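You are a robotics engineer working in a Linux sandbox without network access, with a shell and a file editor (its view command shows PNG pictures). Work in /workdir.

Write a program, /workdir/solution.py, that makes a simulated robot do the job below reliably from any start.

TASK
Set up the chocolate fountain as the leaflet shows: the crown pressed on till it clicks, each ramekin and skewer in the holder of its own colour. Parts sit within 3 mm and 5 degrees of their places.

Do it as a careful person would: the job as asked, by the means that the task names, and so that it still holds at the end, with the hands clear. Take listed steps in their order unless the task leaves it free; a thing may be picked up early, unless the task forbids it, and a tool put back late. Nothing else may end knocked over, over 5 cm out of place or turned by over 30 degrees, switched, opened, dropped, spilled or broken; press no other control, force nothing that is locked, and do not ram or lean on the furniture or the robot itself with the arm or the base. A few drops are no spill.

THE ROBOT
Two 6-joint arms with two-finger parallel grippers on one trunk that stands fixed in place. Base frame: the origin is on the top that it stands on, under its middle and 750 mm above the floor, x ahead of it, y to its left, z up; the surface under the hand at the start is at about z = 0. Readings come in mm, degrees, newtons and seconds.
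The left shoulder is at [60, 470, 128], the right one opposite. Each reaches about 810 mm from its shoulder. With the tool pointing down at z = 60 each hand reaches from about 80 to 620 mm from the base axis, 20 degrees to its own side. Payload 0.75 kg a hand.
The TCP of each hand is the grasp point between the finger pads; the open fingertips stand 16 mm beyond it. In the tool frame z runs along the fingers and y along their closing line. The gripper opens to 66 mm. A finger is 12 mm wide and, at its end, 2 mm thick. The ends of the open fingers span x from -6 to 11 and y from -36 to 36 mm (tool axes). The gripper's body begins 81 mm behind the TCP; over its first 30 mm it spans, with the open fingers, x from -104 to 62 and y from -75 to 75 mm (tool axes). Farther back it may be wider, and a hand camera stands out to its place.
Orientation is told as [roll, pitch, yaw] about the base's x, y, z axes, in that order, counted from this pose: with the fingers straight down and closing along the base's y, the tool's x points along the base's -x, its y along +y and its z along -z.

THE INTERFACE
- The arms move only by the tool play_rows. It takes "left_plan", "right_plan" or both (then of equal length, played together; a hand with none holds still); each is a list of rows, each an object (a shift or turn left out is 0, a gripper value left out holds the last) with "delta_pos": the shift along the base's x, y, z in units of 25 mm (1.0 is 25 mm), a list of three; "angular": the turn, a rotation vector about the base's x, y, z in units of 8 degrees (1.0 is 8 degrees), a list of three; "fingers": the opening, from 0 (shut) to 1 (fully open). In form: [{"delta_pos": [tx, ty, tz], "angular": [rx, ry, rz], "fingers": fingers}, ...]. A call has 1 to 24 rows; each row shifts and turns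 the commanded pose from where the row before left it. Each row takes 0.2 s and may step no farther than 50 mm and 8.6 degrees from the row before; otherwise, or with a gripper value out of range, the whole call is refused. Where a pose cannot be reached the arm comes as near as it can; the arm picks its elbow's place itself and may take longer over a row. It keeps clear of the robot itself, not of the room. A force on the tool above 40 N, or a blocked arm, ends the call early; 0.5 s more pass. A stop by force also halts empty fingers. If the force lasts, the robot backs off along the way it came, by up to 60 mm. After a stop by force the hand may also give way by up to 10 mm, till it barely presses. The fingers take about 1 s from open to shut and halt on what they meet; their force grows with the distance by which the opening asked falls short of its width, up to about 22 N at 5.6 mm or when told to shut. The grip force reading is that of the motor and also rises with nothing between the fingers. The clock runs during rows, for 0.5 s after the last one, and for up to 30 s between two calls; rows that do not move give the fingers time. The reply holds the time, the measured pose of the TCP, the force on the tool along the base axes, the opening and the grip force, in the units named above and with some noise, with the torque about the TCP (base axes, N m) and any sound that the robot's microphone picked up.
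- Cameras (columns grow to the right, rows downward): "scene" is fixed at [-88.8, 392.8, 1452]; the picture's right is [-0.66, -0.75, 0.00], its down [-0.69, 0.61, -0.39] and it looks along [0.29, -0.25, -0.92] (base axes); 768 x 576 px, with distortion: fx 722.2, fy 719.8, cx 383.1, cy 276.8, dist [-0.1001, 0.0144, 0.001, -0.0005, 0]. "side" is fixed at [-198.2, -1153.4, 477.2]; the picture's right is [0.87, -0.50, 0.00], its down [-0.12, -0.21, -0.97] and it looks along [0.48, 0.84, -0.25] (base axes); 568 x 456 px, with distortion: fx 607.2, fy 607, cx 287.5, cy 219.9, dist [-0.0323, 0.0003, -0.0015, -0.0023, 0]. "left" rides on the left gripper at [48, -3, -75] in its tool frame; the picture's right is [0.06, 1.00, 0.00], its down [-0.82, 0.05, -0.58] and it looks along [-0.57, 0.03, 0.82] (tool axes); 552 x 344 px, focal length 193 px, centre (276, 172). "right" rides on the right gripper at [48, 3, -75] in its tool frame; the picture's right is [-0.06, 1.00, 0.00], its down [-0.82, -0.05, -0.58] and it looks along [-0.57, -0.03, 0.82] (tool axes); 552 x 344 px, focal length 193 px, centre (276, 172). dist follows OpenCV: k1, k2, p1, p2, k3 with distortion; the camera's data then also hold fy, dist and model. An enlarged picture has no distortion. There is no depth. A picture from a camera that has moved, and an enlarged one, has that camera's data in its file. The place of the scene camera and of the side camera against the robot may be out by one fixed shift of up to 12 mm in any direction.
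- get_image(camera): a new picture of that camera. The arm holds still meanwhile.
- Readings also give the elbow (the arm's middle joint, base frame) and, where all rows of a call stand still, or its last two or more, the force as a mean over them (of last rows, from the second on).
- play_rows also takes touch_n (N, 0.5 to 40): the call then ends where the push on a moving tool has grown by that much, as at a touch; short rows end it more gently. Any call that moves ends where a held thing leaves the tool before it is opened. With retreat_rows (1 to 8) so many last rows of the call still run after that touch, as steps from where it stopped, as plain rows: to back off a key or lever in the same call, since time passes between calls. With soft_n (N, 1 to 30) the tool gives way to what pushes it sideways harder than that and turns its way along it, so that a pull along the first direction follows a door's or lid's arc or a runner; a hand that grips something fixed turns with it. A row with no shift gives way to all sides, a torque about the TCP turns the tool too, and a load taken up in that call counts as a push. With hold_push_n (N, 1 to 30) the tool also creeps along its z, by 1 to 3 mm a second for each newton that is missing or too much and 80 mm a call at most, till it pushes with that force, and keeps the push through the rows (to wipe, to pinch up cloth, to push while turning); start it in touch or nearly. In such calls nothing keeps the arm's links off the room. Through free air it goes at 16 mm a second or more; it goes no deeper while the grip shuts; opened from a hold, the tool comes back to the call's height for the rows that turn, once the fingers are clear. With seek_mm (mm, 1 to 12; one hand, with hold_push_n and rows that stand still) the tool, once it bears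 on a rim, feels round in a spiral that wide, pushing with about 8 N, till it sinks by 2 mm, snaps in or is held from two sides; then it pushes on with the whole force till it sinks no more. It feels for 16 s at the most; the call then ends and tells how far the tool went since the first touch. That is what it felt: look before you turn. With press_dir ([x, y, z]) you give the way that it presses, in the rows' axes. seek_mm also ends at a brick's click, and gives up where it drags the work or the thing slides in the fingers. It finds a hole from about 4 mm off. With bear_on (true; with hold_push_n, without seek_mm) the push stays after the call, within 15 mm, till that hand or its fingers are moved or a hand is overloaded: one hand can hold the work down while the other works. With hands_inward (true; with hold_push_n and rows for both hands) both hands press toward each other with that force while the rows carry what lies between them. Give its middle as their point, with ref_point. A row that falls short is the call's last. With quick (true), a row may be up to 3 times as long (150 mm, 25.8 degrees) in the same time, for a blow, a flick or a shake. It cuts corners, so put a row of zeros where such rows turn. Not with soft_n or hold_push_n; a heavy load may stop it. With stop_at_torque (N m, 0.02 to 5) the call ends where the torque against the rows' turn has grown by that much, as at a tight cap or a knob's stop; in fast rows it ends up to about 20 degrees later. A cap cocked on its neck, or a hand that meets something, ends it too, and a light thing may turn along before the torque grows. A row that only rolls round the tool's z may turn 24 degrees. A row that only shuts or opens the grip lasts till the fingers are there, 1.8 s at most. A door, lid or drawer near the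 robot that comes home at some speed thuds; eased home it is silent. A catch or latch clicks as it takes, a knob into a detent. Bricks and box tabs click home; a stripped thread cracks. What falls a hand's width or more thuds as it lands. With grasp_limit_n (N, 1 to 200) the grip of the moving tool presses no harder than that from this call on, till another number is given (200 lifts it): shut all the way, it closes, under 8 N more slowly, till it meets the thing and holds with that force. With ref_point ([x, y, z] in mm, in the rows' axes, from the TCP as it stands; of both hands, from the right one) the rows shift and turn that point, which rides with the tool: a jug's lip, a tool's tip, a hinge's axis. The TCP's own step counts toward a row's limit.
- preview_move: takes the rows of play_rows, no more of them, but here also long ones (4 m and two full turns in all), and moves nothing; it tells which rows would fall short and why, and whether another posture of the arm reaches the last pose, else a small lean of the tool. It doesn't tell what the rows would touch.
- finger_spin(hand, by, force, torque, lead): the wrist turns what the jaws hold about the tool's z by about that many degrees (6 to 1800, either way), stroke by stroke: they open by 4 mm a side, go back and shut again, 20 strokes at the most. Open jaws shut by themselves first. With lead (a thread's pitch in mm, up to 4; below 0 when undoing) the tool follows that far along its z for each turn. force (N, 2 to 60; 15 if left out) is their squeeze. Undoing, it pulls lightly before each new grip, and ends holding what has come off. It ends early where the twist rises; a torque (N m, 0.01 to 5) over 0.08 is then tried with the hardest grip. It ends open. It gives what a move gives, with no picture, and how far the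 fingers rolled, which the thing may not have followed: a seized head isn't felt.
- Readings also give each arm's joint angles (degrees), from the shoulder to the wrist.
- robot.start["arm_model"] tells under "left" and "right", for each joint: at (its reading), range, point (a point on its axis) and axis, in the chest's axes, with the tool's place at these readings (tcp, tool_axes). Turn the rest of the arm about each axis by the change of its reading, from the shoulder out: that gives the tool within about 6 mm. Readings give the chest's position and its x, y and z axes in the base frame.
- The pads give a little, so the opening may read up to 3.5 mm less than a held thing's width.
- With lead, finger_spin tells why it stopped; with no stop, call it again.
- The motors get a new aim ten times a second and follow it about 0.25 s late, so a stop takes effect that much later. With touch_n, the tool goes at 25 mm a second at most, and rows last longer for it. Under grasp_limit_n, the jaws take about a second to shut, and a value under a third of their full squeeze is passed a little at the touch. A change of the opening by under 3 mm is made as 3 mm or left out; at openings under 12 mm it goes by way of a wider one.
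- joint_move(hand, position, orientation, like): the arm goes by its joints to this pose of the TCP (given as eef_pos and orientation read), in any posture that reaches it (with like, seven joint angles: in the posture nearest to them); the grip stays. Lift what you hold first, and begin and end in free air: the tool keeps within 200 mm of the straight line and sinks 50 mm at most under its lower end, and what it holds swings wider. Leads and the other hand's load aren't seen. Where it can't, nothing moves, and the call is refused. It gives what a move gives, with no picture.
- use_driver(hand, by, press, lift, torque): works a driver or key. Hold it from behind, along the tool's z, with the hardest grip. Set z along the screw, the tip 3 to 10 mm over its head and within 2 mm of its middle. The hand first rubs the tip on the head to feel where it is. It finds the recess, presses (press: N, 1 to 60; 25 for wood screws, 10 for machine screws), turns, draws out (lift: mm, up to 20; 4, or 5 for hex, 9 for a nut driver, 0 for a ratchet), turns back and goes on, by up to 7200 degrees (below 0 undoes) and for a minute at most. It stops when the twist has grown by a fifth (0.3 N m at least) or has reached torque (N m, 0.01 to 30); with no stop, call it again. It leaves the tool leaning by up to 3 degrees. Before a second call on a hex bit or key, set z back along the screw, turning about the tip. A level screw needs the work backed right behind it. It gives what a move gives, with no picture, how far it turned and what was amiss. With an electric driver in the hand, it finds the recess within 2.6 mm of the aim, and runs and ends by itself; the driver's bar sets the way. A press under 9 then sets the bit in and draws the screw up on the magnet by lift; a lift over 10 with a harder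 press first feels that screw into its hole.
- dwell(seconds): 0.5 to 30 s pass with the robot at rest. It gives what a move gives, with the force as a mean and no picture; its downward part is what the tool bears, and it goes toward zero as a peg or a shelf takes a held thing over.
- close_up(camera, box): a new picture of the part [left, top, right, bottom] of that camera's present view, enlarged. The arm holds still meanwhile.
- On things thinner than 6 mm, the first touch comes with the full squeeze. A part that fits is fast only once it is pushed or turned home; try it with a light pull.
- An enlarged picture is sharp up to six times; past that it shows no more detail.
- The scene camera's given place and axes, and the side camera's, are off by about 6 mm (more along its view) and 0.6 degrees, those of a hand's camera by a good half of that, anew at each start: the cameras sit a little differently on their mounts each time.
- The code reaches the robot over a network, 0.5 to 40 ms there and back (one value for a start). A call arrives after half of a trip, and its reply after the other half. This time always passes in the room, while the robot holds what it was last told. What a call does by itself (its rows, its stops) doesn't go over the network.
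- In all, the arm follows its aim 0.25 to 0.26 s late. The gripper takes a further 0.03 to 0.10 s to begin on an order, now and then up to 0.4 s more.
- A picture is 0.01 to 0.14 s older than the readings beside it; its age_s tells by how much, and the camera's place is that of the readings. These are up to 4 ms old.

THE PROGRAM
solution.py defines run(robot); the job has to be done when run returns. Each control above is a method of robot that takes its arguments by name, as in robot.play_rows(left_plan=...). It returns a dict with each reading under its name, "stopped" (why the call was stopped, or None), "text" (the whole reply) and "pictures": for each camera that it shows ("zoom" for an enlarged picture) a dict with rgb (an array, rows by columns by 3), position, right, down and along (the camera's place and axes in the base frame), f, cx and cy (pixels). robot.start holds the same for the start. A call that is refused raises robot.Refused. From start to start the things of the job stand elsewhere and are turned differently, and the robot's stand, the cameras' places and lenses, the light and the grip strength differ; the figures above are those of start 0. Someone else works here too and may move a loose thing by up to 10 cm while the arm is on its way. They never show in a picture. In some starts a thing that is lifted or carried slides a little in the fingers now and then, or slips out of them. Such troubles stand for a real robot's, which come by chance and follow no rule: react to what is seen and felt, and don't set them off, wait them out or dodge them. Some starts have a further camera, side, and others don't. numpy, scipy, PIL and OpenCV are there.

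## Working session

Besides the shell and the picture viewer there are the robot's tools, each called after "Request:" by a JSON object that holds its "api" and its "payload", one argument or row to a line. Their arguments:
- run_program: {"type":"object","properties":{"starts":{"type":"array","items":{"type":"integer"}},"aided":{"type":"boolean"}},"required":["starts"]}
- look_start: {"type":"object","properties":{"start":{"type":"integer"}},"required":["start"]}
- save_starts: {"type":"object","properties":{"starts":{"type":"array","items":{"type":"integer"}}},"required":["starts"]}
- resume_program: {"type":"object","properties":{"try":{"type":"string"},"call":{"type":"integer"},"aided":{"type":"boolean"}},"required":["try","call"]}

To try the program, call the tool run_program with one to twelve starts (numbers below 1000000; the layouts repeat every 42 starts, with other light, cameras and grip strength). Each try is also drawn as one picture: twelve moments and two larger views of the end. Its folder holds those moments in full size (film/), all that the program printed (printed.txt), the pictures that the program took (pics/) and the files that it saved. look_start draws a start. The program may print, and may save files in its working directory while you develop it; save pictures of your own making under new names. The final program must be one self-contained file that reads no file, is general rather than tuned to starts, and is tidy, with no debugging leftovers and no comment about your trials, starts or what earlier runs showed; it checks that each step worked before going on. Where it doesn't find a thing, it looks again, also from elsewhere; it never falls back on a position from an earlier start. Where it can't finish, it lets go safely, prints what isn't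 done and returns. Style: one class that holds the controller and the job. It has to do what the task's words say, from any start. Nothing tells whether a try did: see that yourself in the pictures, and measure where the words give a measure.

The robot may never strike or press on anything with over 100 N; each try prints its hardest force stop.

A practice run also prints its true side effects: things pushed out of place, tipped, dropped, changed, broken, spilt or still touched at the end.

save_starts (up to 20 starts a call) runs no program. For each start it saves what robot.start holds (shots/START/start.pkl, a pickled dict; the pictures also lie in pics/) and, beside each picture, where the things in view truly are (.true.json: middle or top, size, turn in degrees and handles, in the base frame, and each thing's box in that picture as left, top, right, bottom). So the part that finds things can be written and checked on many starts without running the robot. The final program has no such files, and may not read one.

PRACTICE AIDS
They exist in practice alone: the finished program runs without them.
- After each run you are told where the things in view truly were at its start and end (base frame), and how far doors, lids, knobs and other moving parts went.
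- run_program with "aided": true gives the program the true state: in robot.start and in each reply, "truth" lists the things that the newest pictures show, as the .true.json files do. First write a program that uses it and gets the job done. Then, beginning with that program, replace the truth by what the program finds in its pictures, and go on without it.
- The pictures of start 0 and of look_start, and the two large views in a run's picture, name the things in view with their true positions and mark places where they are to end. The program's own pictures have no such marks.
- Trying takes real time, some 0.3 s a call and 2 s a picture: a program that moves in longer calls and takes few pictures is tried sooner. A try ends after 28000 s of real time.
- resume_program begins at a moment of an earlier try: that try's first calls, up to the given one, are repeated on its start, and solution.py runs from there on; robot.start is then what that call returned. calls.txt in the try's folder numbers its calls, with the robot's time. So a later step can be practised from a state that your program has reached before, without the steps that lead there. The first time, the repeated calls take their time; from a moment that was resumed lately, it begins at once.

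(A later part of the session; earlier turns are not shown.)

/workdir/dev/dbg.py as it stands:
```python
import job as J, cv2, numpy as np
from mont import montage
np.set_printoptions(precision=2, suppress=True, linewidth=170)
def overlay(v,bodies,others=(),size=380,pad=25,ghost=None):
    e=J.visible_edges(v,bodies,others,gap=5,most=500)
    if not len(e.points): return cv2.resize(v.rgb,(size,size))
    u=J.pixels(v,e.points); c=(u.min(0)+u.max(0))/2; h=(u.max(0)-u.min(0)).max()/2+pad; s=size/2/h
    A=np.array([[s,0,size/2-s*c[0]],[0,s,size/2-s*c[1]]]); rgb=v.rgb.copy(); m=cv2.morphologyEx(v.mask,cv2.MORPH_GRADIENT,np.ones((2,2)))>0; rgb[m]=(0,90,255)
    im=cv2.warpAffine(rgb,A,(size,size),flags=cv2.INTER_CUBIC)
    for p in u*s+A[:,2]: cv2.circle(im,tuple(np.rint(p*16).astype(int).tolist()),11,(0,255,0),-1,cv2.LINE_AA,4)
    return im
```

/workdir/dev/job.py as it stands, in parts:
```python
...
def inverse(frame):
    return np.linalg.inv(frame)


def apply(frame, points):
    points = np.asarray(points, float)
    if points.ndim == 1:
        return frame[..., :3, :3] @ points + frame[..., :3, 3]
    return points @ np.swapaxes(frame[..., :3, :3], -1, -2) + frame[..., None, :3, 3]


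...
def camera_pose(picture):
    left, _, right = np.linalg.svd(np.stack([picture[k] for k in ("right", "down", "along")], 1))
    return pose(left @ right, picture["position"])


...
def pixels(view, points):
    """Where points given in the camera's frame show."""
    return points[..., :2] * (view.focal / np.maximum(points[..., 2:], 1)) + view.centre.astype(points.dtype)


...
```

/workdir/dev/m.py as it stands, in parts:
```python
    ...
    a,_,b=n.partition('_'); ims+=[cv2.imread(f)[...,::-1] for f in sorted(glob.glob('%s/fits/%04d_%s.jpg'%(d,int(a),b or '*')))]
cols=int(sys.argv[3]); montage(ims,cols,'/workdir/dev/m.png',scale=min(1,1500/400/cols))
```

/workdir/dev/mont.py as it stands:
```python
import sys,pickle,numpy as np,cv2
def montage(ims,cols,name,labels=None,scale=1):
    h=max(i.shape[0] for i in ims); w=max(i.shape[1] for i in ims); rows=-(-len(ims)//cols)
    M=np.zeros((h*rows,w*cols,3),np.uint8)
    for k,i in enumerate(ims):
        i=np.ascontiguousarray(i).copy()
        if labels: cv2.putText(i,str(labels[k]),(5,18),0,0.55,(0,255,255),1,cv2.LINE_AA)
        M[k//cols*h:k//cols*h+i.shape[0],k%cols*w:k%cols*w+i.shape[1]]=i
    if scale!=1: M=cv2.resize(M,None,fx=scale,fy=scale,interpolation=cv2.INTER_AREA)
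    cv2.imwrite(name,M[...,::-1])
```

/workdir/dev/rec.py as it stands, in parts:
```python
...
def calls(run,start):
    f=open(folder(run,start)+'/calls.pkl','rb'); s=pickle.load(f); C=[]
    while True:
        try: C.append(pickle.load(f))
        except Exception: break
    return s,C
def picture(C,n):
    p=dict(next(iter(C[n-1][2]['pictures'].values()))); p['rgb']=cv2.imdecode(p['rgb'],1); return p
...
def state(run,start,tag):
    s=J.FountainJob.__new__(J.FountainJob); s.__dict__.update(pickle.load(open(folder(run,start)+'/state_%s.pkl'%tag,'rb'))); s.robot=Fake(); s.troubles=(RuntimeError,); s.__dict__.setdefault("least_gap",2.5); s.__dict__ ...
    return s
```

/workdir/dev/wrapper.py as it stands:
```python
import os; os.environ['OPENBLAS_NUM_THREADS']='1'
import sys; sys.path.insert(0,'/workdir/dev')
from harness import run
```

View /workdir/runs/025_start53/film.png

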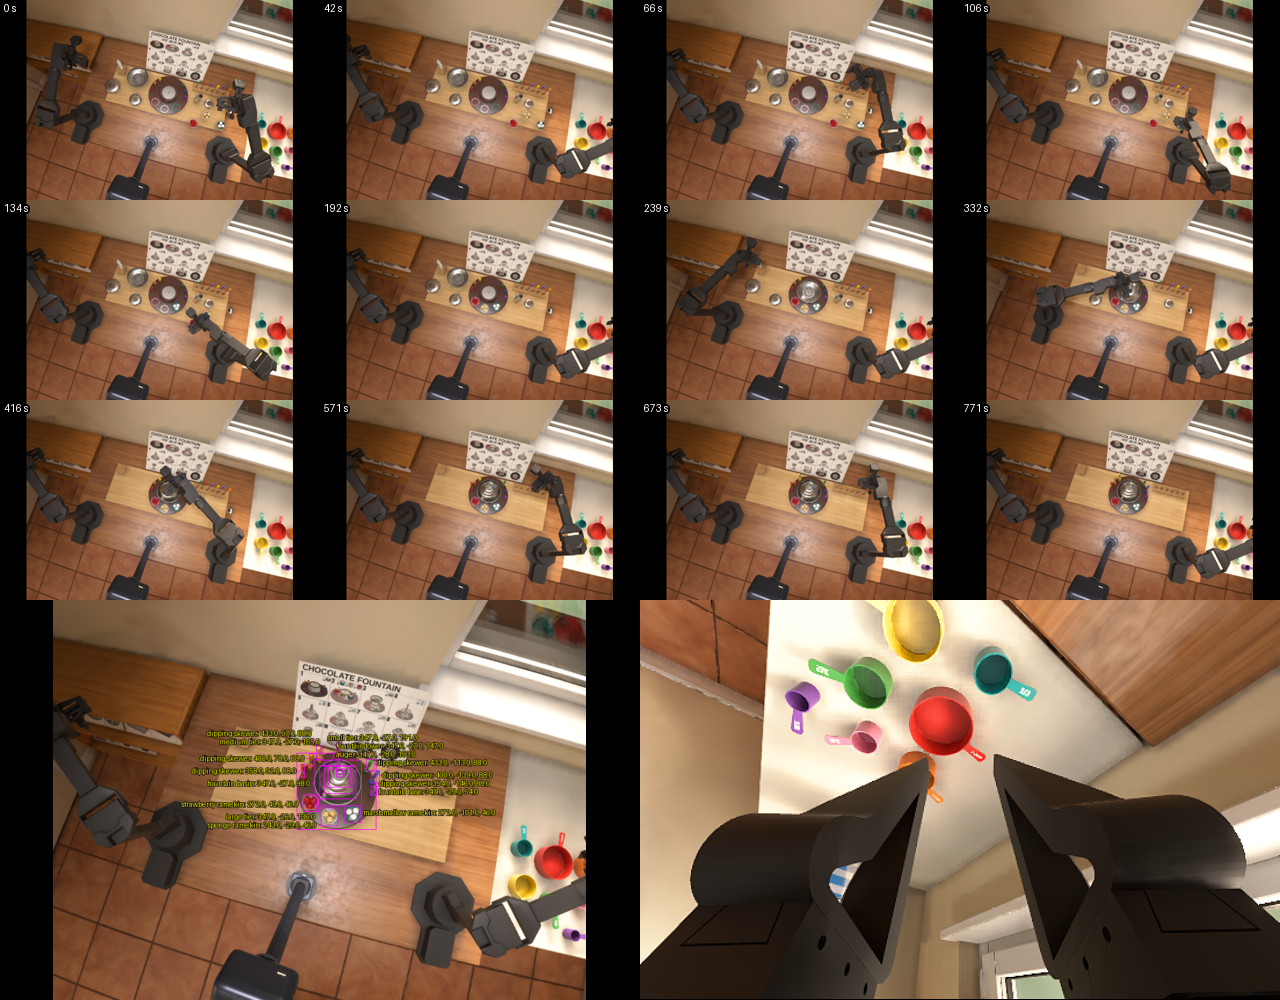

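```bash
cd /workdir/runs/025_start53; ls; ls film; ls pics | wc -l; tail -5 calls.txt; cat printed.txt; du -sh /workdir/runs; df -h /workdir | tail -1
```

```text
calls.txt
film
film.png
pics
printed.txt
solution.py
00_0s.png
01_42s.png
02_66s.png
03_106s.png
04_134s.png
05_192s.png
06_239s.png
07_332s.png
08_416s.png
09_571s.png
10_673s.png
11_771s.png
418
584 765.5 s play_rows
585 765.6 s close_up
586 770.8 s play_rows
587 770.8 s close_up
588 771.0 s close_up
The fountain is set up.
28G	/workdir/runs
/dev/vda        252G   30G   52G  37% /
```

```bash
cd /workdir/runs; for d in 00* 01* 020* 021*; do rm -rf $d/pics; done; du -sh .; cat > /workdir/dev/last.py <<'EOF'
import sys,glob,cv2,numpy as np
ims=[]
for d in sorted(sum((glob.glob('/workdir/runs/%s_start*'%r) for r in sys.argv[1:]),[])):
    f=sorted(glob.glob(d+'/pics/*.png'),key=lambda p:int(p.split('/')[-1].split('_')[0]))[-1]
    im=cv2.imread(f); h,w=im.shape[:2]; im=cv2.resize(im,(520,390),interpolation=cv2.INTER_AREA)
    cv2.putText(im,d.split('_')[-1],(5,20),0,.6,(0,255,255),2); ims.append(im)
while len(ims)%3: ims.append(0*ims[0])
cv2.imwrite('/workdir/dev/m.png',np.vstack([np.hstack(ims[i:i+3]) for i in range(0,len(ims),3)]))
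EOF
python /workdir/dev/last.py 025
```

```text
22G	.
```

View /workdir/dev/m.png

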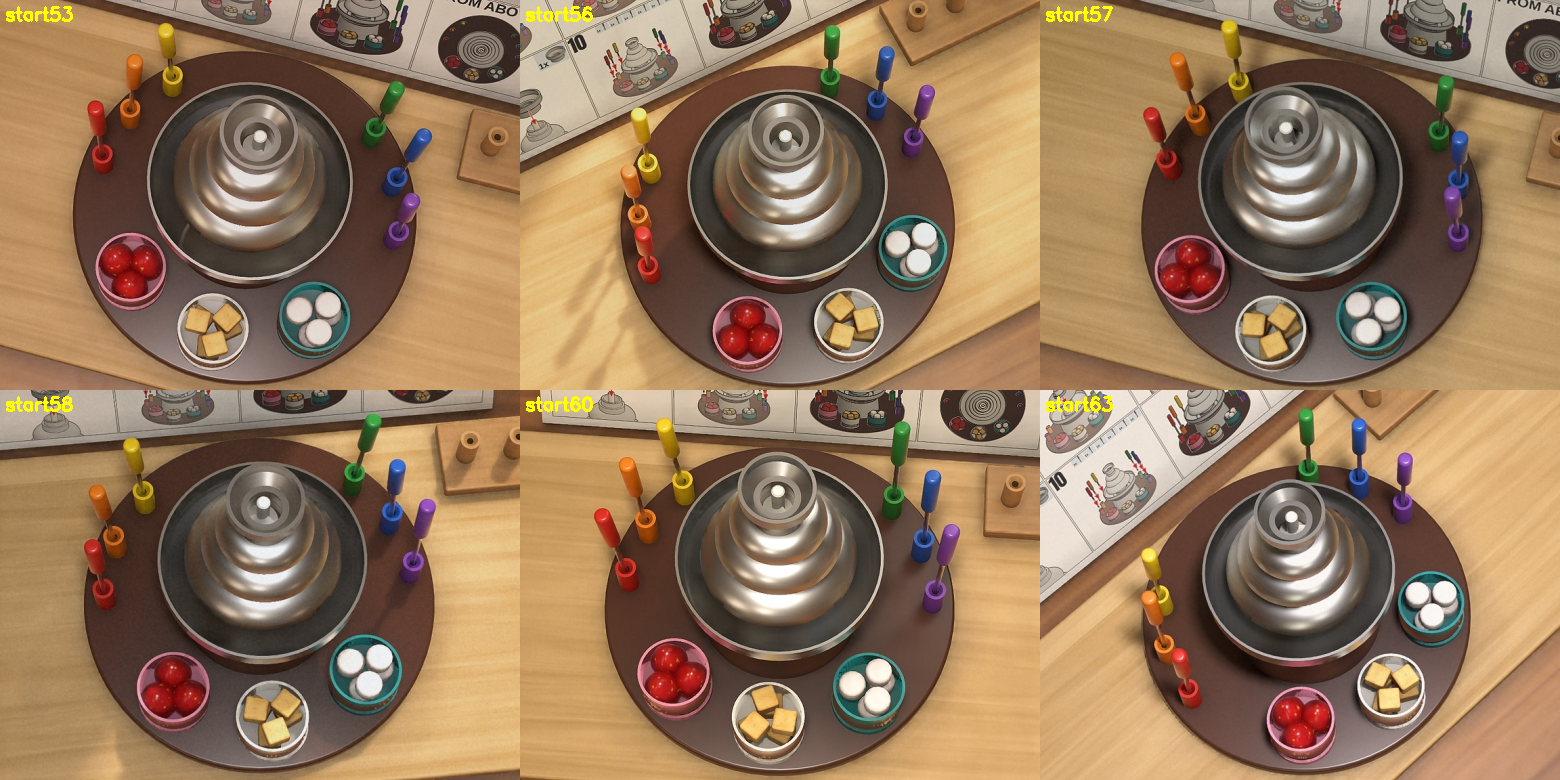

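```bash
cd /workdir; cp dev/job.py dev/solution_025.py; cp dev/wrapper.py solution.py; ls dev/drops*; cat dev/s.sh
```

```text
dev/drops_off.txt
#!/bin/bash
# summary of runs: s.sh RUN [START...]
r=$1; shift
if [ $# = 0 ]; then ds=$(ls -d /workdir/runs/$(printf %03d $r)_*); else ds=$(for s in "$@"; do echo /workdir/runs/$(printf %03d $r)_start$s; done); fi
for d in $ds; do echo "== $(basename $d): $(tail -1 $d/printed.txt | cut -c1-150)"; grep -a 'DROP\|TROUBLE\|STOP\|NOT SEATED\|LOST\|FOUND\|RELAY\|END\|Traceback\|stir' $d/log.txt | cut -c1-${W:-170} | awk '{k=$2$3$4$5$6$7; if(k!=p||$2=="stir")print; p=k}' | head -${H:-25}; done
```

Request:
{"api": "run_program", "payload": {
  "starts": [64,72,74,77,80,83]
}}

```text
start 64: the program ran to its end; ended at 805 s after 588 calls; force stops 0; side effects: none; picture: runs/026_start64/film.png
truly, at the start (base frame, mm): fountain base middle [347.0, 71.0, 54.0], turned -90.0 degrees; fountain basin middle [406.0, 308.0, 32.0], turned -90.0 degrees; auger middle [447.0, 443.0, 95.0], turned -90.0 degrees; fountain tower middle [344.0, -114.0, 77.0], turned -2.0 degrees; large tier middle [301.0, 503.0, 24.0], turned 135.0 degrees; medium tier middle [255.0, 283.0, 25.0], turned -90.0 degrees; small tier middle [360.0, -217.0, 24.0], turned -90.0 degrees; strawberry ramekin middle [268.0, -124.0, 34.0], turned -90.0 degrees; sponge ramekin middle [268.0, -212.0, 34.0], turned -90.0 degrees; marshmallow ramekin middle [241.0, -284.0, 34.0], turned 13.0 degrees; dipping skewer middle [455.0, -144.0, 88.0], turned -90.0 degrees; dipping skewer middle [452.0, -302.0, 88.0], turned -90.0 degrees; dipping skewer middle [452.0, -224.0, 88.0], turned -90.0 degrees; dipping skewer middle [455.0, -108.0, 88.0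], turned -90.0 degrees; dipping skewer middle [456.0, -262.0, 88.0], turned -90.0 degrees; dipping skewer middle [455.0, -186.0, 88.0], turned -90.0 degrees
truly, at the end (base frame, mm): fountain base middle [347.0, 71.0, 54.0], turned -90.0 degrees; fountain basin middle [348.0, 71.0, 98.0], turned -121.0 degrees; auger middle [348.0, 71.0, 153.0], turned -141.0 degrees; fountain tower middle [349.0, 71.0, 147.0], turned 7.0 degrees; large tier middle [350.0, 71.0, 136.0], turned 51.0 degrees; medium tier middle [350.0, 71.0, 165.0], turned -102.0 degrees; small tier middle [349.0, 71.0, 191.0], turned -100.0 degrees; strawberry ramekin middle [272.0, 144.0, 46.0], turned -101.0 degrees; sponge ramekin middle [242.0, 72.0, 46.0], turned -91.0 degrees; marshmallow ramekin middle [272.0, -1.0, 46.0], turned 33.0 degrees; dipping skewer middle [355.0, 188.0, 88.0], turned 29.0 degrees; dipping skewer middle [397.0, 178.0, 88.0], turned 34.0 degrees; dipping skewer middle [430.0, 154.0, 88.0], turned 40.0 degrees; dipping skewer middle [434.0, -10.0, 88.0], turned -121.0 degrees; dipping skewer middle [397.0, -39.0, 88.0], turned -60.0 degrees; dipping skewer middle [353.0, -48.0, 88.0], turned -91.0 degrees
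The fountain is set up.

start 72: the program ran to its end; ended at 839 s after 620 calls; force stops 0; side effects: none; picture: runs/026_start72/film.png
truly, at the start (base frame, mm): fountain base middle [347.0, 71.0, 54.0], turned -90.0 degrees; fountain basin middle [406.0, 308.0, 32.0], turned -90.0 degrees; auger middle [447.0, 443.0, 95.0], turned -90.0 degrees; fountain tower middle [360.0, -129.0, 77.0], turned -90.0 degrees; large tier middle [307.0, 426.0, 27.0], turned -90.0 degrees; medium tier middle [188.0, 303.0, 24.0], turned -2.0 degrees; small tier middle [451.0, -387.0, 12.0], turned 164.0 degrees; strawberry ramekin middle [177.0, -264.0, 28.0], turned 108.0 degrees; sponge ramekin middle [278.0, -243.0, 34.0], turned 16.0 degrees; marshmallow ramekin middle [263.0, -134.0, 34.0], turned -131.0 degrees; dipping skewer middle [455.0, -144.0, 88.0], turned -90.0 degrees; dipping skewer middle [452.0, -302.0, 88.0], turned -90.0 degrees; dipping skewer middle [452.0, -224.0, 88.0], turned -90.0 degrees; dipping skewer middle [455.0, -108.0, 88.0], turned -90.0 degrees; dipping skewer middle [456.0, -262.0, 88.0], turned -90.0 degrees; dipping skewer middle [455.0, -186.0, 88.0], turned -90.0 degrees
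truly, at the end (base frame, mm): fountain base middle [347.0, 71.0, 54.0], turned -90.0 degrees; fountain basin middle [349.0, 70.0, 98.0], turned -109.0 degrees; auger middle [348.0, 71.0, 153.0], turned -129.0 degrees; fountain tower middle [349.0, 71.0, 147.0], turned -83.0 degrees; large tier middle [348.0, 71.0, 136.0], turned -130.0 degrees; medium tier middle [349.0, 70.0, 165.0], turned 31.0 degrees; small tier middle [349.0, 71.0, 191.0], turned 133.0 degrees; strawberry ramekin middle [272.0, 145.0, 46.0], turned -11.0 degrees; sponge ramekin middle [243.0, 72.0, 46.0], turned 16.0 degrees; marshmallow ramekin middle [272.0, -2.0, 46.0], turned -122.0 degrees; dipping skewer middle [358.0, 188.0, 88.0], turned 30.0 degrees; dipping skewer middle [401.0, 179.0, 88.0], turned 37.0 degrees; dipping skewer middle [437.0, 153.0, 88.0], turned 37.0 degrees; dipping skewer middle [432.0, -10.0, 88.0], turned -121.0 degrees; dipping skewer middle [395.0, -38.0, 88.0], turned -71.0 degrees; dipping skewer middle [352.0, -51.0, 88.0], turned -90.0 degrees
The fountain is set up.

start 74: the program ran to its end; ended at 837 s after 615 calls; force stops 0; side effects: none; picture: runs/026_start74/film.png
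truly, at the start (base frame, mm): fountain base middle [347.0, 71.0, 54.0], turned -90.0 degrees; fountain basin middle [406.0, 308.0, 32.0], turned -90.0 degrees; auger middle [447.0, 443.0, 95.0], turned -90.0 degrees; fountain tower middle [324.0, -121.0, 77.0], turned -144.0 degrees; large tier middle [307.0, 426.0, 27.0], turned -90.0 degrees; medium tier middle [217.0, 297.0, 25.0], turned 169.0 degrees; small tier middle [324.0, -243.0, 24.0], turned 170.0 degrees; strawberry ramekin middle [246.0, -127.0, 34.0], turned 9.0 degrees; sponge ramekin middle [230.0, -207.0, 34.0], turned -93.0 degrees; marshmallow ramekin middle [147.0, -295.0, 27.0], turned 92.0 degrees; dipping skewer middle [455.0, -144.0, 88.0], turned -90.0 degrees; dipping skewer middle [452.0, -302.0, 88.0], turned -90.0 degrees; dipping skewer middle [452.0, -224.0, 88.0], turned -90.0 degrees; dipping skewer middle [455.0, -108.0, 88.0], turned -90.0 degrees; dipping skewer middle [456.0, -262.0, 88.0], turned -90.0 degrees; dipping skewer middle [455.0, -186.0, 88.0], turned -90.0 degrees
truly, at the end (base frame, mm): fountain base middle [347.0, 71.0, 54.0], turned -90.0 degrees; fountain basin middle [347.0, 70.0, 98.0], turned -109.0 degrees; auger middle [347.0, 71.0, 153.0], turned -153.0 degrees; fountain tower middle [347.0, 69.0, 147.0], turned -124.0 degrees; large tier middle [347.0, 69.0, 136.0], turned -128.0 degrees; medium tier middle [347.0, 68.0, 165.0], turned 167.0 degrees; small tier middle [347.0, 69.0, 191.0], turned 120.0 degrees; strawberry ramekin middle [271.0, 143.0, 46.0], turned 9.0 degrees; sponge ramekin middle [242.0, 72.0, 46.0], turned -102.0 degrees; marshmallow ramekin middle [271.0, -1.0, 46.0], turned -67.0 degrees; dipping skewer middle [359.0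, 190.0, 88.0], turned 22.0 degrees; dipping skewer middle [397.0, 180.0, 88.0], turned -31.0 degrees; dipping skewer middle [432.0, 157.0, 88.0], turned 41.0 degrees; dipping skewer middle [436.0, -14.0, 88.0], turned -120.0 degrees; dipping skewer middle [395.0, -40.0, 88.0], turned -69.0 degrees; dipping skewer middle [353.0, -48.0, 88.0], turned -100.0 degrees
The fountain is set up.

start 77: the program ran to its end; ended at 856 s after 631 calls; force stops 0; side effects: none; picture: runs/026_start77/film.png
truly, at the start (base frame, mm): fountain base middle [397.0, 21.0, 54.0], turned -90.0 degrees; fountain basin middle [456.0, 258.0, 32.0], turned -90.0 degrees; auger middle [497.0, 393.0, 95.0], turned -90.0 degrees; fountain tower middle [433.0, -154.0, 77.0], turned 3.0 degrees; large tier middle [278.0, 386.0, 27.0], turned -92.0 degrees; medium tier middle [305.0, 233.0, 25.0], turned -90.0 degrees; small tier middle [544.0, -431.0, 18.0], turned -104.0 degrees; strawberry ramekin middle [255.0, -189.0, 34.0], turned 143.0 degrees; sponge ramekin middle [198.0, -339.0, 27.0], turned -82.0 degrees; marshmallow ramekin middle [331.0, -296.0, 34.0], turned -126.0 degrees; dipping skewer middle [505.0, -194.0, 88.0], turned -90.0 degrees; dipping skewer middle [502.0, -352.0, 88.0], turned -90.0 degrees; dipping skewer middle [502.0, -274.0, 88.0], turned -90.0 degrees; dipping skewer middle [505.0, -158.0, 88.0], turned -90.0 degrees; dipping skewer middle [506.0, -312.0, 88.0], turned -90.0 degrees; dipping skewer middle [505.0, -236.0, 88.0], turned -90.0 degrees
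truly, at the end (base frame, mm): fountain base middle [397.0, 21.0, 54.0], turned -90.0 degrees; fountain basin middle [397.0, 21.0, 98.0], turned -109.0 degrees; auger middle [398.0, 21.0, 153.0], turned -131.0 degrees; fountain tower middle [397.0, 21.0, 147.0], turned 98.0 degrees; large tier middle [397.0, 21.0, 136.0], turned -107.0 degrees; medium tier middle [396.0, 21.0, 165.0], turned -120.0 degrees; small tier middle [397.0, 22.0, 191.0], turned -50.0 degrees; strawberry ramekin middle [322.0, 94.0, 46.0], turned -176.0 degrees; sponge ramekin middle [292.0, 22.0, 46.0], turned 45.0 degrees; marshmallow ramekin middle [322.0, -51.0, 46.0], turned -95.0 degrees; dipping skewer middle [404.0, 141.0, 88.0], turned 28.0 degrees; dipping skewer middle [446.0, 130.0, 88.0], turned 29.0 degrees; dipping skewer middle [481.0, 106.0, 88.0], turned 36.0 degrees; dipping skewer middle [482.0, -63.0, 88.0], turned -120.0 degrees; dipping skewer middle [446.0, -89.0, 88.0], turned -79.0 degrees; dipping skewer middle [403.0, -96.0, 88.0], turned -98.0 degrees
The fountain is set up.

start 80: the program ran to its end; ended at 978 s after 707 calls; force stops 0; side effects: none; picture: runs/026_start80/film.png
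truly, at the start (base frame, mm): fountain base middle [347.0, 71.0, 54.0], turned -90.0 degrees; fountain basin middle [406.0, 308.0, 32.0], turned -90.0 degrees; auger middle [447.0, 443.0, 95.0], turned -90.0 degrees; fountain tower middle [360.0, -129.0, 77.0], turned -90.0 degrees; large tier middle [320.0, 474.0, 27.0], turned 101.0 degrees; medium tier middle [227.0, 291.0, 25.0], turned -33.0 degrees; small tier middle [456.0, -396.0, 12.0], turned 100.0 degrees; strawberry ramekin middle [177.0, -173.0, 28.0], turned -62.0 degrees; sponge ramekin middle [268.0, -212.0, 34.0], turned -90.0 degrees; marshmallow ramekin middle [239.0, -302.0, 34.0], turned 176.0 degrees; dipping skewer middle [455.0, -144.0, 88.0], turned -90.0 degrees; dipping skewer middle [452.0, -302.0, 88.0], turned -90.0 degrees; dipping skewer middle [452.0, -224.0, 88.0], turned -90.0 degrees; dipping skewer middle [455.0, -108.0, 88.0], turned -90.0 degrees; dipping skewer middle [456.0, -262.0, 88.0], turned -90.0 degrees; dipping skewer middle [455.0, -186.0, 88.0], turned -90.0 degrees
truly, at the end (base frame, mm): fountain base middle [348.0, 70.0, 54.0], turned -90.0 degrees; fountain basin middle [349.0, 69.0, 98.0], turned -171.0 degrees; auger middle [348.0, 69.0, 153.0], turned -125.0 degrees; fountain tower middle [350.0, 69.0, 147.0], turned -82.0 degrees; large tier middle [350.0, 68.0, 136.0], turned 123.0 degrees; medium tier middle [350.0, 69.0, 165.0], turned 13.0 degrees; small tier middle [492.0, -141.0, 35.0], turned 90.0 degrees; strawberry ramekin middle [273.0, 142.0, 46.0], turned -12.0 degrees; sponge ramekin middle [243.0, 69.0, 46.0], turned -91.0 degrees; marshmallow ramekin middle [273.0, -4.0, 46.0], turned -103.0 degrees; dipping skewer middle [454.0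, -142.0, 88.0], turned -89.0 degrees; dipping skewer middle [451.0, -302.0, 88.0], turned -90.0 degrees; dipping skewer middle [451.0, -225.0, 88.0], turned -90.0 degrees; dipping skewer middle [455.0, -110.0, 88.0], turned -90.0 degrees; dipping skewer middle [457.0, -261.0, 88.0], turned -90.0 degrees; dipping skewer middle [456.0, -188.0, 88.0], turned -90.0 degrees
Not in place: small tier, crown, skewer, skewer, skewer, skewer, skewer, skewer - the small tier can't be found

start 83: the program ran to its end; ended at 864 s after 654 calls; force stops 0; side effects: none; picture: runs/026_start83/film.png
truly, at the start (base frame, mm): fountain base middle [397.0, 21.0, 54.0], turned -90.0 degrees; fountain basin middle [456.0, 258.0, 32.0], turned -90.0 degrees; auger middle [497.0, 393.0, 95.0], turned -90.0 degrees; fountain tower middle [410.0, -179.0, 77.0], turned -90.0 degrees; large tier middle [292.0, 359.0, 27.0], turned -77.0 degrees; medium tier middle [305.0, 233.0, 25.0], turned -90.0 degrees; small tier middle [366.0, -301.0, 24.0], turned -144.0 degrees; strawberry ramekin middle [247.0, -202.0, 34.0], turned 174.0 degrees; sponge ramekin middle [331.0, -173.0, 34.0], turned 94.0 degrees; marshmallow ramekin middle [246.0, -356.0, 34.0], turned 22.0 degrees; dipping skewer middle [505.0, -194.0, 88.0], turned -90.0 degrees; dipping skewer middle [502.0, -352.0, 88.0], turned -90.0 degrees; dipping skewer middle [502.0, -274.0, 88.0], turned -90.0 degrees; dipping skewer middle [505.0, -158.0, 88.0], turned -90.0 degrees; dipping skewer middle [506.0, -312.0, 88.0], turned -90.0 degrees; dipping skewer middle [505.0, -236.0, 88.0], turned -90.0 degrees
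truly, at the end (base frame, mm): fountain base middle [397.0, 21.0, 54.0], turned -90.0 degrees; fountain basin middle [397.0, 21.0, 98.0], turned -109.0 degrees; auger middle [397.0, 21.0, 153.0], turned -133.0 degrees; fountain tower middle [397.0, 22.0, 147.0], turned 20.0 degrees; large tier middle [397.0, 22.0, 136.0], turned -86.0 degrees; medium tier middle [396.0, 21.0, 165.0], turned -77.0 degrees; small tier middle [397.0, 21.0, 191.0], turned -87.0 degrees; strawberry ramekin middle [322.0, 95.0, 46.0], turned 124.0 degrees; sponge ramekin middle [292.0, 22.0, 46.0], turned 84.0 degrees; marshmallow ramekin middle [322.0, -51.0, 46.0], turned 52.0 degrees; dipping skewer middle [404.0, 142.0, 88.0], turned 6.0 degrees; dipping skewer middle [446.0, 131.0, 88.0], turned 39.0 degrees; dipping skewer middle [486.0, 104.0, 88.0], turned 30.0 degrees; dipping skewer middle [482.0, -65.0, 88.0], turned -131.0 degrees; dipping skewer middle [449.0, -85.0, 88.0], turned -80.0 degrees; dipping skewer middle [403.0, -100.0, 88.0], turned -101.0 degrees
The fountain is set up.
```

```bash
cd /workdir/dev; ./s.sh 26 | grep -v ' stir \|LOST'; for s in 64 72 74 77 80 83; do echo "== $s"; grep -a 'DONE' ../runs/026_start$s/log.txt | grep -v 'ramekin\|skewer' | cut -c6-70 | tr '\n' ';'; echo; done; awk '/INSTALL basin/,/INSTALL auger/' ../runs/026_start64/log.txt | cut -c1-150 | tail -22
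```

```text
== 026_start64: The fountain is set up.
 588 END 862s cpu 62s mem 567MB
== 026_start72: The fountain is set up.
 620 END 930s cpu 63s mem 563MB
== 026_start74: The fountain is set up.
 593 TROUBLE RuntimeError("the skewer's tip doesn't show") < install place sight_tip
 615 END 938s cpu 64s mem 598MB
== 026_start77: The fountain is set up.
  81 STOP stopped in row 7 (right hand): the held thing left the tool; the commanded pose is now the measured one
  81 TROUBLE RuntimeError('the arm was stopped: stopped in row 7 (right hand): the held thing left the tool; the commanded pose is now the measured one') < install place 
  92 FOUND ramekin [ 191.3 -233.7   27.2] t90.7 1
 631 END 940s cpu 68s mem 601MB
== 026_start80: Not in place: small tier, crown, skewer, skewer, skewer, skewer, skewer, skewer - the small tier can't be found
 106 STOP stopped in row 9 (right hand): the held thing left the tool; the commanded pose is now the measured one
 106 TROUBLE RuntimeError('the arm was stopped: stopped in row 9 (right hand): the held thing left the tool; the commanded pose is now the measured one') < install place 
 118 FOUND ramekin [ 271.8 -250.4   38.8] t90.0 2
 180 STOP stopped in row 5 (left hand): the held thing left the tool; the commanded pose is now the measured one
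 180 TROUBLE RuntimeError('the arm was stopped: stopped in row 5 (left hand): the held thing left the tool; the commanded pose is now the measured one') < install fetch l
 190 FOUND basin [416.3 303.   12.4] t0.0 None
 355 TROUBLE RuntimeError("the large tier doesn't go in") < install place pass_gate
 403 TROUBLE RuntimeError("the large tier doesn't go in") < install place pass_gate
 497 STOP stopped in row 17 (right hand): the held thing left the tool; the commanded pose is now the measured one
== 026_start83: The fountain is set up.
 282 STOP stopped in row 5 (left hand): the held thing left the tool; the commanded pose is now the measured one
 282 TROUBLE RuntimeError('the arm was stopped: stopped in row 5 (left hand): the held thing left the tool; the commanded pose is now the measured one') < install fetch l
 291 FOUND medium tier [312.6 232.5  12.4] t0.2 None
 327 TROUBLE RuntimeError('the small tier is not where it was') < install fetch close_in aim_at
 338 FOUND small tier [ 386.1 -228.9   12.3] t0.2 None
 654 END 952s cpu 69s mem 566MB
== 64
DONE basin [ 1.4 -0.1 -0.2] t0.0;DONE auger [-0.8  0.6  0.6] t0.4;DONE tower [0.4 0.5 0.6] t0.5;DONE large tier [ 0.9  0.  -0.9] t0.3;DONE medium tier [0.1 0.4 0.3] t0.4;DONE small tier [ 0.1 -0.5 -0.1] t0.1;DONE crown [-1.2 -1.4  1. ] t0.2;
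== 72
DONE basin [ 1.2 -0.3 -0.4] t0.1;DONE auger [-1.6  1.1  2.3] t0.5;DONE tower [ 0.5 -0.4 -0.1] t0.7;DONE large tier [-0.2  0.1 -1.1] t0.4;DONE medium tier [ 0.9 -0.1  0.1] t0.5;DONE small tier [-0.3 -0.2 -0. ] t0.3;DONE crown [-1.2 -1.8  1.2] t0.2;
== 74
DONE basin [-0.6 -1.1 -0.1] t0.1;DONE auger [ 0.4  0.4 -0.8] t0.1;DONE tower [-0.3 -0.6  0.1] t0.9;DONE large tier [ 0.1 -0.8 -0.9] t0.3;DONE medium tier [-0.2 -0.3  0.1] t0.4;DONE small tier [ 0.   0.1 -0.4] t0.2;DONE crown [-1.1 -1.5  1. ] t0.2;
== 77
DONE basin [-0.5 -0.7 -0.1] t0.0;DONE auger [-0.6  1.7  1.4] t0.4;DONE tower [ 0.5 -0.3  0.4] t0.7;DONE large tier [ 0.7 -0.5 -1.2] t0.2;DONE medium tier [-0.4  0.4  0.1] t0.4;DONE small tier [-0.1  0.1  0. ] t0.1;DONE crown [-1.1 -1.9  1.4] t0.2;
== 80
DONE basin [ 0.7 -0.6 -0.7] t0.0;DONE auger [-1.2  0.9  2.9] t0.6;DONE tower [ 0.8 -0.5  0.1] t0.9;DONE large tier [ 0.8 -0.5 -1.1] t0.2;DONE medium tier [-0.   0.2  0.2] t0.5;
== 83
DONE basin [-0.1  1.2 -0.2] t0.1;DONE auger [-0.  -1.  -0.2] t0.2;DONE tower [ 0.3  0.1 -0. ] t1.0;DONE large tier [ 0.4  0.4 -0.9] t0.2;DONE medium tier [-0.8 -0.4  0.1] t0.3;DONE small tier [ 0.2  0.1 -0.3] t0.1;DONE crown [-1.  -1.5  1.5] t0.3;
 148    fit look_at left basin 0.72 n600 [409.5 308.2  10.7] t0.3 moved [-1.3  1.3 -1.4] 0.3deg
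 153   settle 2 [0.3 0.3 0.2]
 154   grip 0 -> 57.5
 156    fit look_in_hand left basin 0.71 n474 [408.  309.4  37.5] t1.0 moved [0.5 0.2 0.1] 0.1deg
 157   travel left [-54.  21.  79.   0.  70.  -4.] err [-1.7 -2.  -0.9]
 158    fit look_in_hand left basin 0.64 n475 [349.8  69.3 117.2] t0.2 moved [-0.  0.  0.] 0.2deg
 158    locate align plate score 0.00 n 0 [0. 0. 0.] [0. 0. 0.] sd 
 159    locate review_base plate score 0.81 n 599 [0.1 0.1 0. ] [-0.    0.   -0.01] sd [0.08 0.07 0.1 ]
 161   push to 24 h 24.5 off [0.3 0.2] F [1.8, -2.5, 3.5]
 162    fit look_in_hand left basin 0.66 n474 [351.5  71.6 102.2] t0.1 moved [-0.  0. -0.] 0.0deg
 162    locate align plate score 0.00 n 0 [0. 0. 0.] [0. 0. 0.] sd 
 162   settle 0 [0.3 0.2 2.5]
 163   push to 10 h 10.9 off [-0.1  0.2] F [1.3, -2.8, 3.9]
 164    fit look_in_hand left basin 0.66 n472 [351.2  71.8  88.4] t0.1 moved [ 0. -0. -0.] 0.0deg
 164    locate align plate score 0.00 n 3 [0. 0. 0.] [0. 0. 0.] sd 
 164   settle 0 [-0.1  0.2  0.9]
 165   push to -2 h -0.1 off [ 0.5 -0.7] F [2.4, -3.5, 7.1]
 166   push to -3 h -0.2 off [ 0.9 -1.3] F [4.3, -5.9, 7.3]
 170    locate align plate score 0.78 n 106 [ 0.2  0.5 -0.1] [-0.17 -0.12 -0.13] sd [0.21 0.22 0.21]
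 170    fit look_at left basin 0.73 n600 [352.4  69.9  77.8] t0.0 moved [ 0.7  1.6 -0. ] 0.2deg
 170 DONE basin [ 1.4 -0.1 -0.2] t0.0
 170 INSTALL auger [452.1 441.5  24. ] t0.8 244s
```

```bash
cd /workdir/dev; awk '/INSTALL small/{f=1} f' ../runs/026_start80/log.txt | grep -av 'travel\|swing' | cut -c1-170 | head -70
```

```text
 482 INSTALL small tier [ 453.3 -401.2    0.4] t0.3 829s
 486   plan ('right', 40, 2.8) 0.4s
 489    fit look_at right small tier 0.80 n240 [ 455.6 -401.9    2. ] t0.3 moved [ 2.3 -0.7  1.7] 0.3deg
 493   settle 1 [0.6 0.2 0.9]
 494   grip 0 -> 35.8
 496    fit look_in_hand right small tier 0.82 n178 [ 456.6 -402.4   31.8] t0.5 moved [-0.9  0.3  0.7] 0.2deg
 497 STOP stopped in row 17 (right hand): the held thing left the tool; the commanded pose is now the measured one
 497 HEARD heard: thud
 498   grip 0 -> 0.0
 498 LOST small tier [ 473.9 -123.9  291.1] t11.2
 501    locate review_base plate score 0.86 n 600 [0.1 0.1 0. ] [ 0.   -0.    0.02] sd [0.08 0.06 0.1 ]
 503 INSTALL small tier None 858s
 506    fit find_again scene small tier 0.19 n312 [ 480.  -122.4  296.2] t8.1 moved [8.  1.  5.2] 9.1deg
 507    fit find_again scene small tier 0.35 n233 [352.8  64.6 170.6] t3.4 moved [-0.7 -1.3 -8.5] 3.4deg
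 507   new [[-9, 599, 0], [155, 655, 0], [149, 610, 0], [452, -402, 0]]
 511   note small tier 0.62 ev 0.62 [ 12.9 594.5  32.9] t109.6 slid -11.0 new 0.76
 511 FOUND small tier [ 12.9 594.5  32.9] t109.6 None
 511   plan None 0.4s
 511   RELAY None None 5.4s
 511   plan None 0.4s
 511   RELAY None None 5.2s
 511   plan None 0.4s
 511   RELAY None None 5.3s
 511 LOST small tier [ 12.9 594.5  32.9] t109.6
 511 TROUBLE RuntimeError('no grip suits the small tier') < install fetch
 512    locate review_base plate score 0.86 n 600 [0.1 0.1 0. ] [ 0.   -0.    0.02] sd [0.08 0.06 0.1 ]
 514 INSTALL small tier None 901s
 516    fit find_again scene small tier 0.61 n125 [ 12.9 594.1  32.8] t109.7 moved [ 0.1 -0.4 -0.1] 0.2deg
 517    fit find_again scene small tier 0.35 n232 [352.9  64.3 170.2] t3.6 moved [-0.6 -1.4 -8.9] 3.6deg
 517   new [[-6, 596, 0], [155, 655, 0], [149, 610, 0], [452, -402, 0]]
 521   note small tier 0.72 ev 0.62 [144.2 637.6  30.8] t63.9 slid -2.0 new 1.00
 521 FOUND small tier [144.2 637.6  30.8] t63.9 None
 521   plan ('left', 20, 1.6) 0.4s
 523    fit look_at left small tier 0.08 n235 [146.7 635.   32.9] t63.6 moved [ 2.2 -2.5  2.1] 1.6deg
 523    fit look_at left small tier 0.14 n233 [152.8 646.3  25.8] t58.8 moved [ 8.7  7.9 -4.1] 5.9deg
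 523 LOST small tier [144.2 637.6  30.8] t63.9
 523 TROUBLE RuntimeError('the small tier is not where it was') < install fetch close_in aim_at
 526    locate review_base plate score 0.86 n 600 [0.1 0.1 0. ] [ 0.   -0.    0.02] sd [0.08 0.06 0.1 ]
 528 LOST small tier None
 528 INSTALL small tier None 926s
 530    fit find_again scene small tier 0.54 n91 [151.9 644.8  34.3] t64.1 moved [7.4 7.5 3.4] 2.3deg
 531    fit find_again scene small tier 0.37 n234 [353.5  64.5 168.8] t3.2 moved [ -0.   -1.3 -10.2] 3.2deg
 531   new [[-4, 603, 0], [163, 655, 0], [157, 623, 0], [452, -402, 0]]
 535   not genuine small tier 0.73 [153.2 649.3  26. ] t63.2 new 1.00
 535   not genuine small tier 0.60 [152.  645.5  32. ] t64.2 new 1.00
 535   note small tier 0.65 ev 0.59 [143.9 634.7  33.6] t97.9 slid -7.0 new 1.00
 535 FOUND small tier [143.9 634.7  33.6] t97.9 None
 535   plan ('left', 45, 2.5) 0.3s
 537    fit look_at left small tier 0.09 n225 [145.1 634.6  31.4] t98.8 moved [ 1.2 -0.  -2.3] 0.9deg
 537    fit look_at left small tier 0.15 n241 [146.6 653.7  41.9] t95.6 moved [ 1.9 17.9  8.8] 6.7deg
 537 LOST small tier [143.9 634.7  33.6] t97.9
 537 TROUBLE RuntimeError('the small tier is not where it was') < install fetch close_in aim_at
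 540    locate review_base plate score 0.86 n 600 [0.1 0.1 0. ] [ 0.   -0.    0.03] sd [0.08 0.06 0.1 ]
 542 INSTALL small tier None 953s
 544    fit find_again scene small tier 0.41 n90 [143.2 633.8  32.7] t98.6 moved [-0.7 -0.9 -1. ] 0.8deg
 545    fit find_again scene small tier 0.36 n230 [353.   64.5 170.1] t3.3 moved [-0.5 -1.3 -9. ] 3.3deg
 545   new [[-4, 604, 0], [163, 655, 0], [157, 625, 0], [452, -402, 0]]
 549   not genuine small tier 0.73 [177.1 681.8  34.5] t116.3 new 1.00
 549   note small tier 0.71 ev 0.65 [153.9 649.4  30.5] t63.2 slid 4.0 new 1.00
 549 FOUND small tier [153.9 649.4  30.5] t63.2 None
 549   plan ('left', 20, 1.8) 0.3s
 551    fit look_at left small tier 0.17 n202 [155.6 654.6  31.1] t64.2 moved [1.4 5.6 0.4] 2.5deg
 551    fit look_at left small tier 0.30 n187 [159.3 655.7  31.7] t71.2 moved [ 2.2  8.9 -0.3] 21.4deg
 551 LOST small tier [153.9 649.4  30.5] t63.2
 551 TROUBLE RuntimeError('the small tier is not where it was') < install fetch close_in aim_at
 554    locate review_base plate score 0.86 n 600 [0.1 0.1 0. ] [ 0.   -0.    0.02] sd [0.08 0.06 0.1 ]
 556 INSTALL small tier None 979s
 558    fit find_again scene small tier 0.62 n68 [153.3 647.7  30.7] t64.0 moved [-0.7 -1.4  0.1] 1.7deg
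 559    fit find_again scene small tier 0.36 n233 [353.   64.5 170. ] t3.4 moved [-0.5 -1.3 -9. ] 3.4deg
 559   not genuine small tier 0.62 [153.3 647.7  30.7] t64.0 new 1.00
```

```bash
cd /workdir/dev; cat m.py; cat rec.py; ls ../runs/026_start80/fits | awk -F_ '$1>485 && $1<530' | tr '\n' ' '
```

```text
"""python m.py RUN START cols name name ... : montage of fit overlays"""
import sys,glob,cv2; from mont import montage
d='/workdir/runs/%03d_start%s'%(int(sys.argv[1]),sys.argv[2]); ims=[]
for n in sys.argv[4:]:
    a,_,b=n.partition('_'); ims+=[cv2.imread(f)[...,::-1] for f in sorted(glob.glob('%s/fits/%04d_%s.jpg'%(d,int(a),b or '*')))]
cols=int(sys.argv[3]); montage(ims,cols,'/workdir/dev/m.png',scale=min(1,1500/400/cols))
import pickle, numpy as np, cv2, glob
import job as J
def folder(run,start): return '/workdir/runs/%03d_start%d'%(run,start)
def calls(run,start):
    f=open(folder(run,start)+'/calls.pkl','rb'); s=pickle.load(f); C=[]
    while True:
        try: C.append(pickle.load(f))
        except Exception: break
    return s,C
def picture(C,n):
    p=dict(next(iter(C[n-1][2]['pictures'].values()))); p['rgb']=cv2.imdecode(p['rgb'],1); return p
class Fake:
    class Refused(Exception): pass
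def state(run,start,tag):
    s=J.FountainJob.__new__(J.FountainJob); s.__dict__.update(pickle.load(open(folder(run,start)+'/state_%s.pkl'%tag,'rb'))); s.robot=Fake(); s.troubles=(RuntimeError,); s.__dict__.setdefault("least_gap",2.5); s.__dict__.setdefault("first_plans",[])
    return s
0489_0.jpg 0496_0.jpg 0501_0.jpg 0506_0.jpg 0507_0.jpg 0507_9.jpg 0511_0.jpg 0512_0.jpg 0516_0.jpg 0517_0.jpg 0517_9.jpg 0521_0.jpg 0523_0.jpg 0523_1.jpg 0526_0.jpg 
```

```bash
cd /workdir/dev; cat > /tmp/v.py <<'EOF'
import sys; sys.path.insert(0,'/workdir/dev')
import cv2,numpy as np,glob
d='/workdir/runs/026_start80/'
a=cv2.imread(d+'fits/0507_9.jpg'); b=cv2.imread(d+'fits/0521_0.jpg'); c=cv2.imread(d+'fits/0511_0.jpg')
from rec import *
s,C=calls(26,80)
p=picture(C,502)['rgb'][...,::-1]
print([ (n,C[n-1][0]) for n in range(498,512)])
H=576
r=lambda im: cv2.resize(im,(im.shape[1]*H//im.shape[0],H))
cv2.imwrite('/workdir/dev/m.png',np.hstack([r(a),r(b)]))
EOF
python /tmp/v.py
```

```text
[(498, 'play_rows'), (499, 'play_rows'), (500, 'play_rows'), (501, 'close_up'), (502, 'close_up'), (503, 'close_up'), (504, 'close_up'), (505, 'close_up'), (506, 'close_up'), (507, 'close_up'), (508, 'close_up'), (509, 'close_up'), (510, 'close_up'), (511, 'close_up')]
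```

View /workdir/dev/m.png

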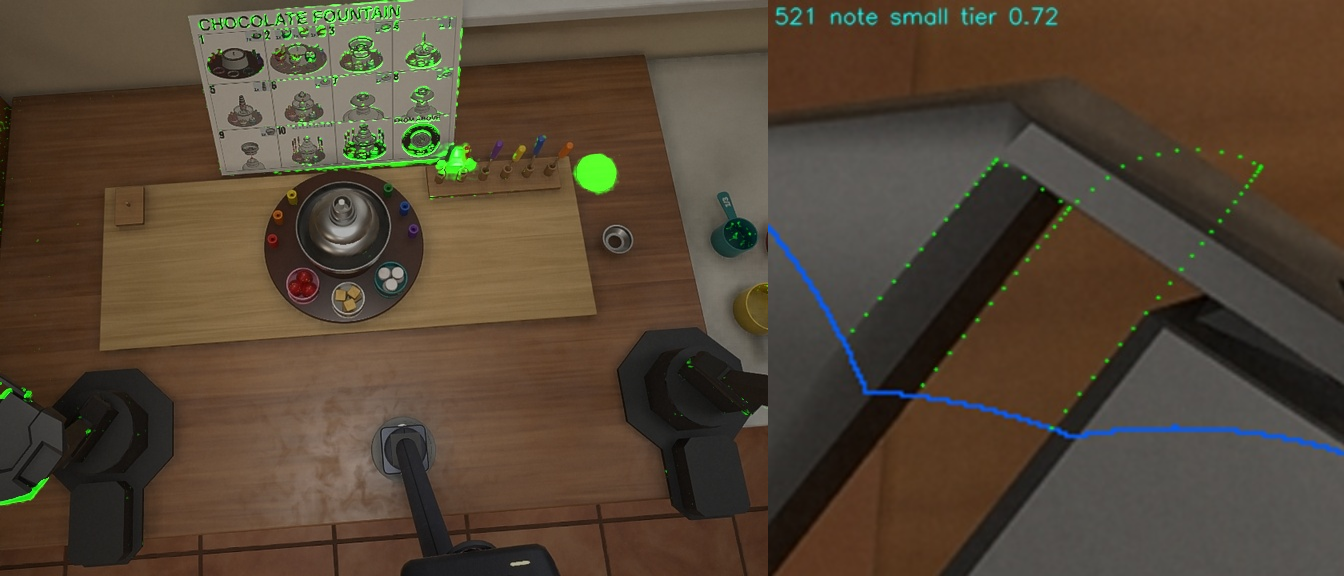

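```bash
cd /workdir/dev; cat > /tmp/v.py <<'EOF'
import sys; sys.path.insert(0,'/workdir/dev')
import cv2,numpy as np,glob
from rec import *
import dbg
s,C=calls(26,80)
S=state(26,80,'0507n')
print(S.rack.round(1)); 
v=S.last_glance
im=v.rgb[...,::-1].copy(); im[v.mask>0]=im[v.mask>0]//2+np.uint8([100,0,0])
# leaflet model
def px(P): return J.pixels(v,J.apply(J.inverse(v.frame),J.apply(S.rack,np.array(P,float)))).astype(np.int32)
cv2.polylines(im,[px([(30,17,0),(30,537,0),(30+82,537,330),(30+82,17,330)])],True,(0,255,255),1)
ims=[im]
best=[]
for n in range(500,len(C)+1):
    if C[n-1][0]=='close_up':
        p=picture(C,n); F=J.camera_pose(p); l=J.apply(J.inverse(F),np.array([492,-141,35.])); u=l[:2]/l[2]*p['f']+(p['cx'],p['cy'])
        h,w=p['rgb'].shape[:2]
        if l[2]>0 and 60<u[0]<w-60 and 60<u[1]<h-60: best.append((p['f']/l[2],n,u))
best.sort(key=lambda b:-b[0]); print([(round(b[0],1),b[1]) for b in best[:10]])
sc,n,u=best[0]; p=picture(C,n)['rgb'][...,::-1]; r=int(90*sc)
M=np.float32([[288/r,0,288-u[0]*288/r],[0,288/r,288-u[1]*288/r]]); ims.append(cv2.warpAffine(p,M,(576,576),flags=cv2.INTER_CUBIC))
cv2.imwrite('/workdir/dev/m.png',np.hstack(ims))
EOF
python /tmp/v.py
```

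```text
[[   1.     0.     0.   455.8]
 [  -0.     1.     0.  -209.6]
 [   0.     0.     1.     0. ]
 [   0.     0.     0.     1. ]]
[(np.float64(3.2), 505), (np.float64(2.0), 502), (np.float64(2.0), 513), (np.float64(2.0), 527), (np.float64(2.0), 541), (np.float64(2.0), 555), (np.float64(2.0), 564), (np.float64(2.0), 577), (np.float64(2.0), 615), (np.float64(2.0), 628)]
```

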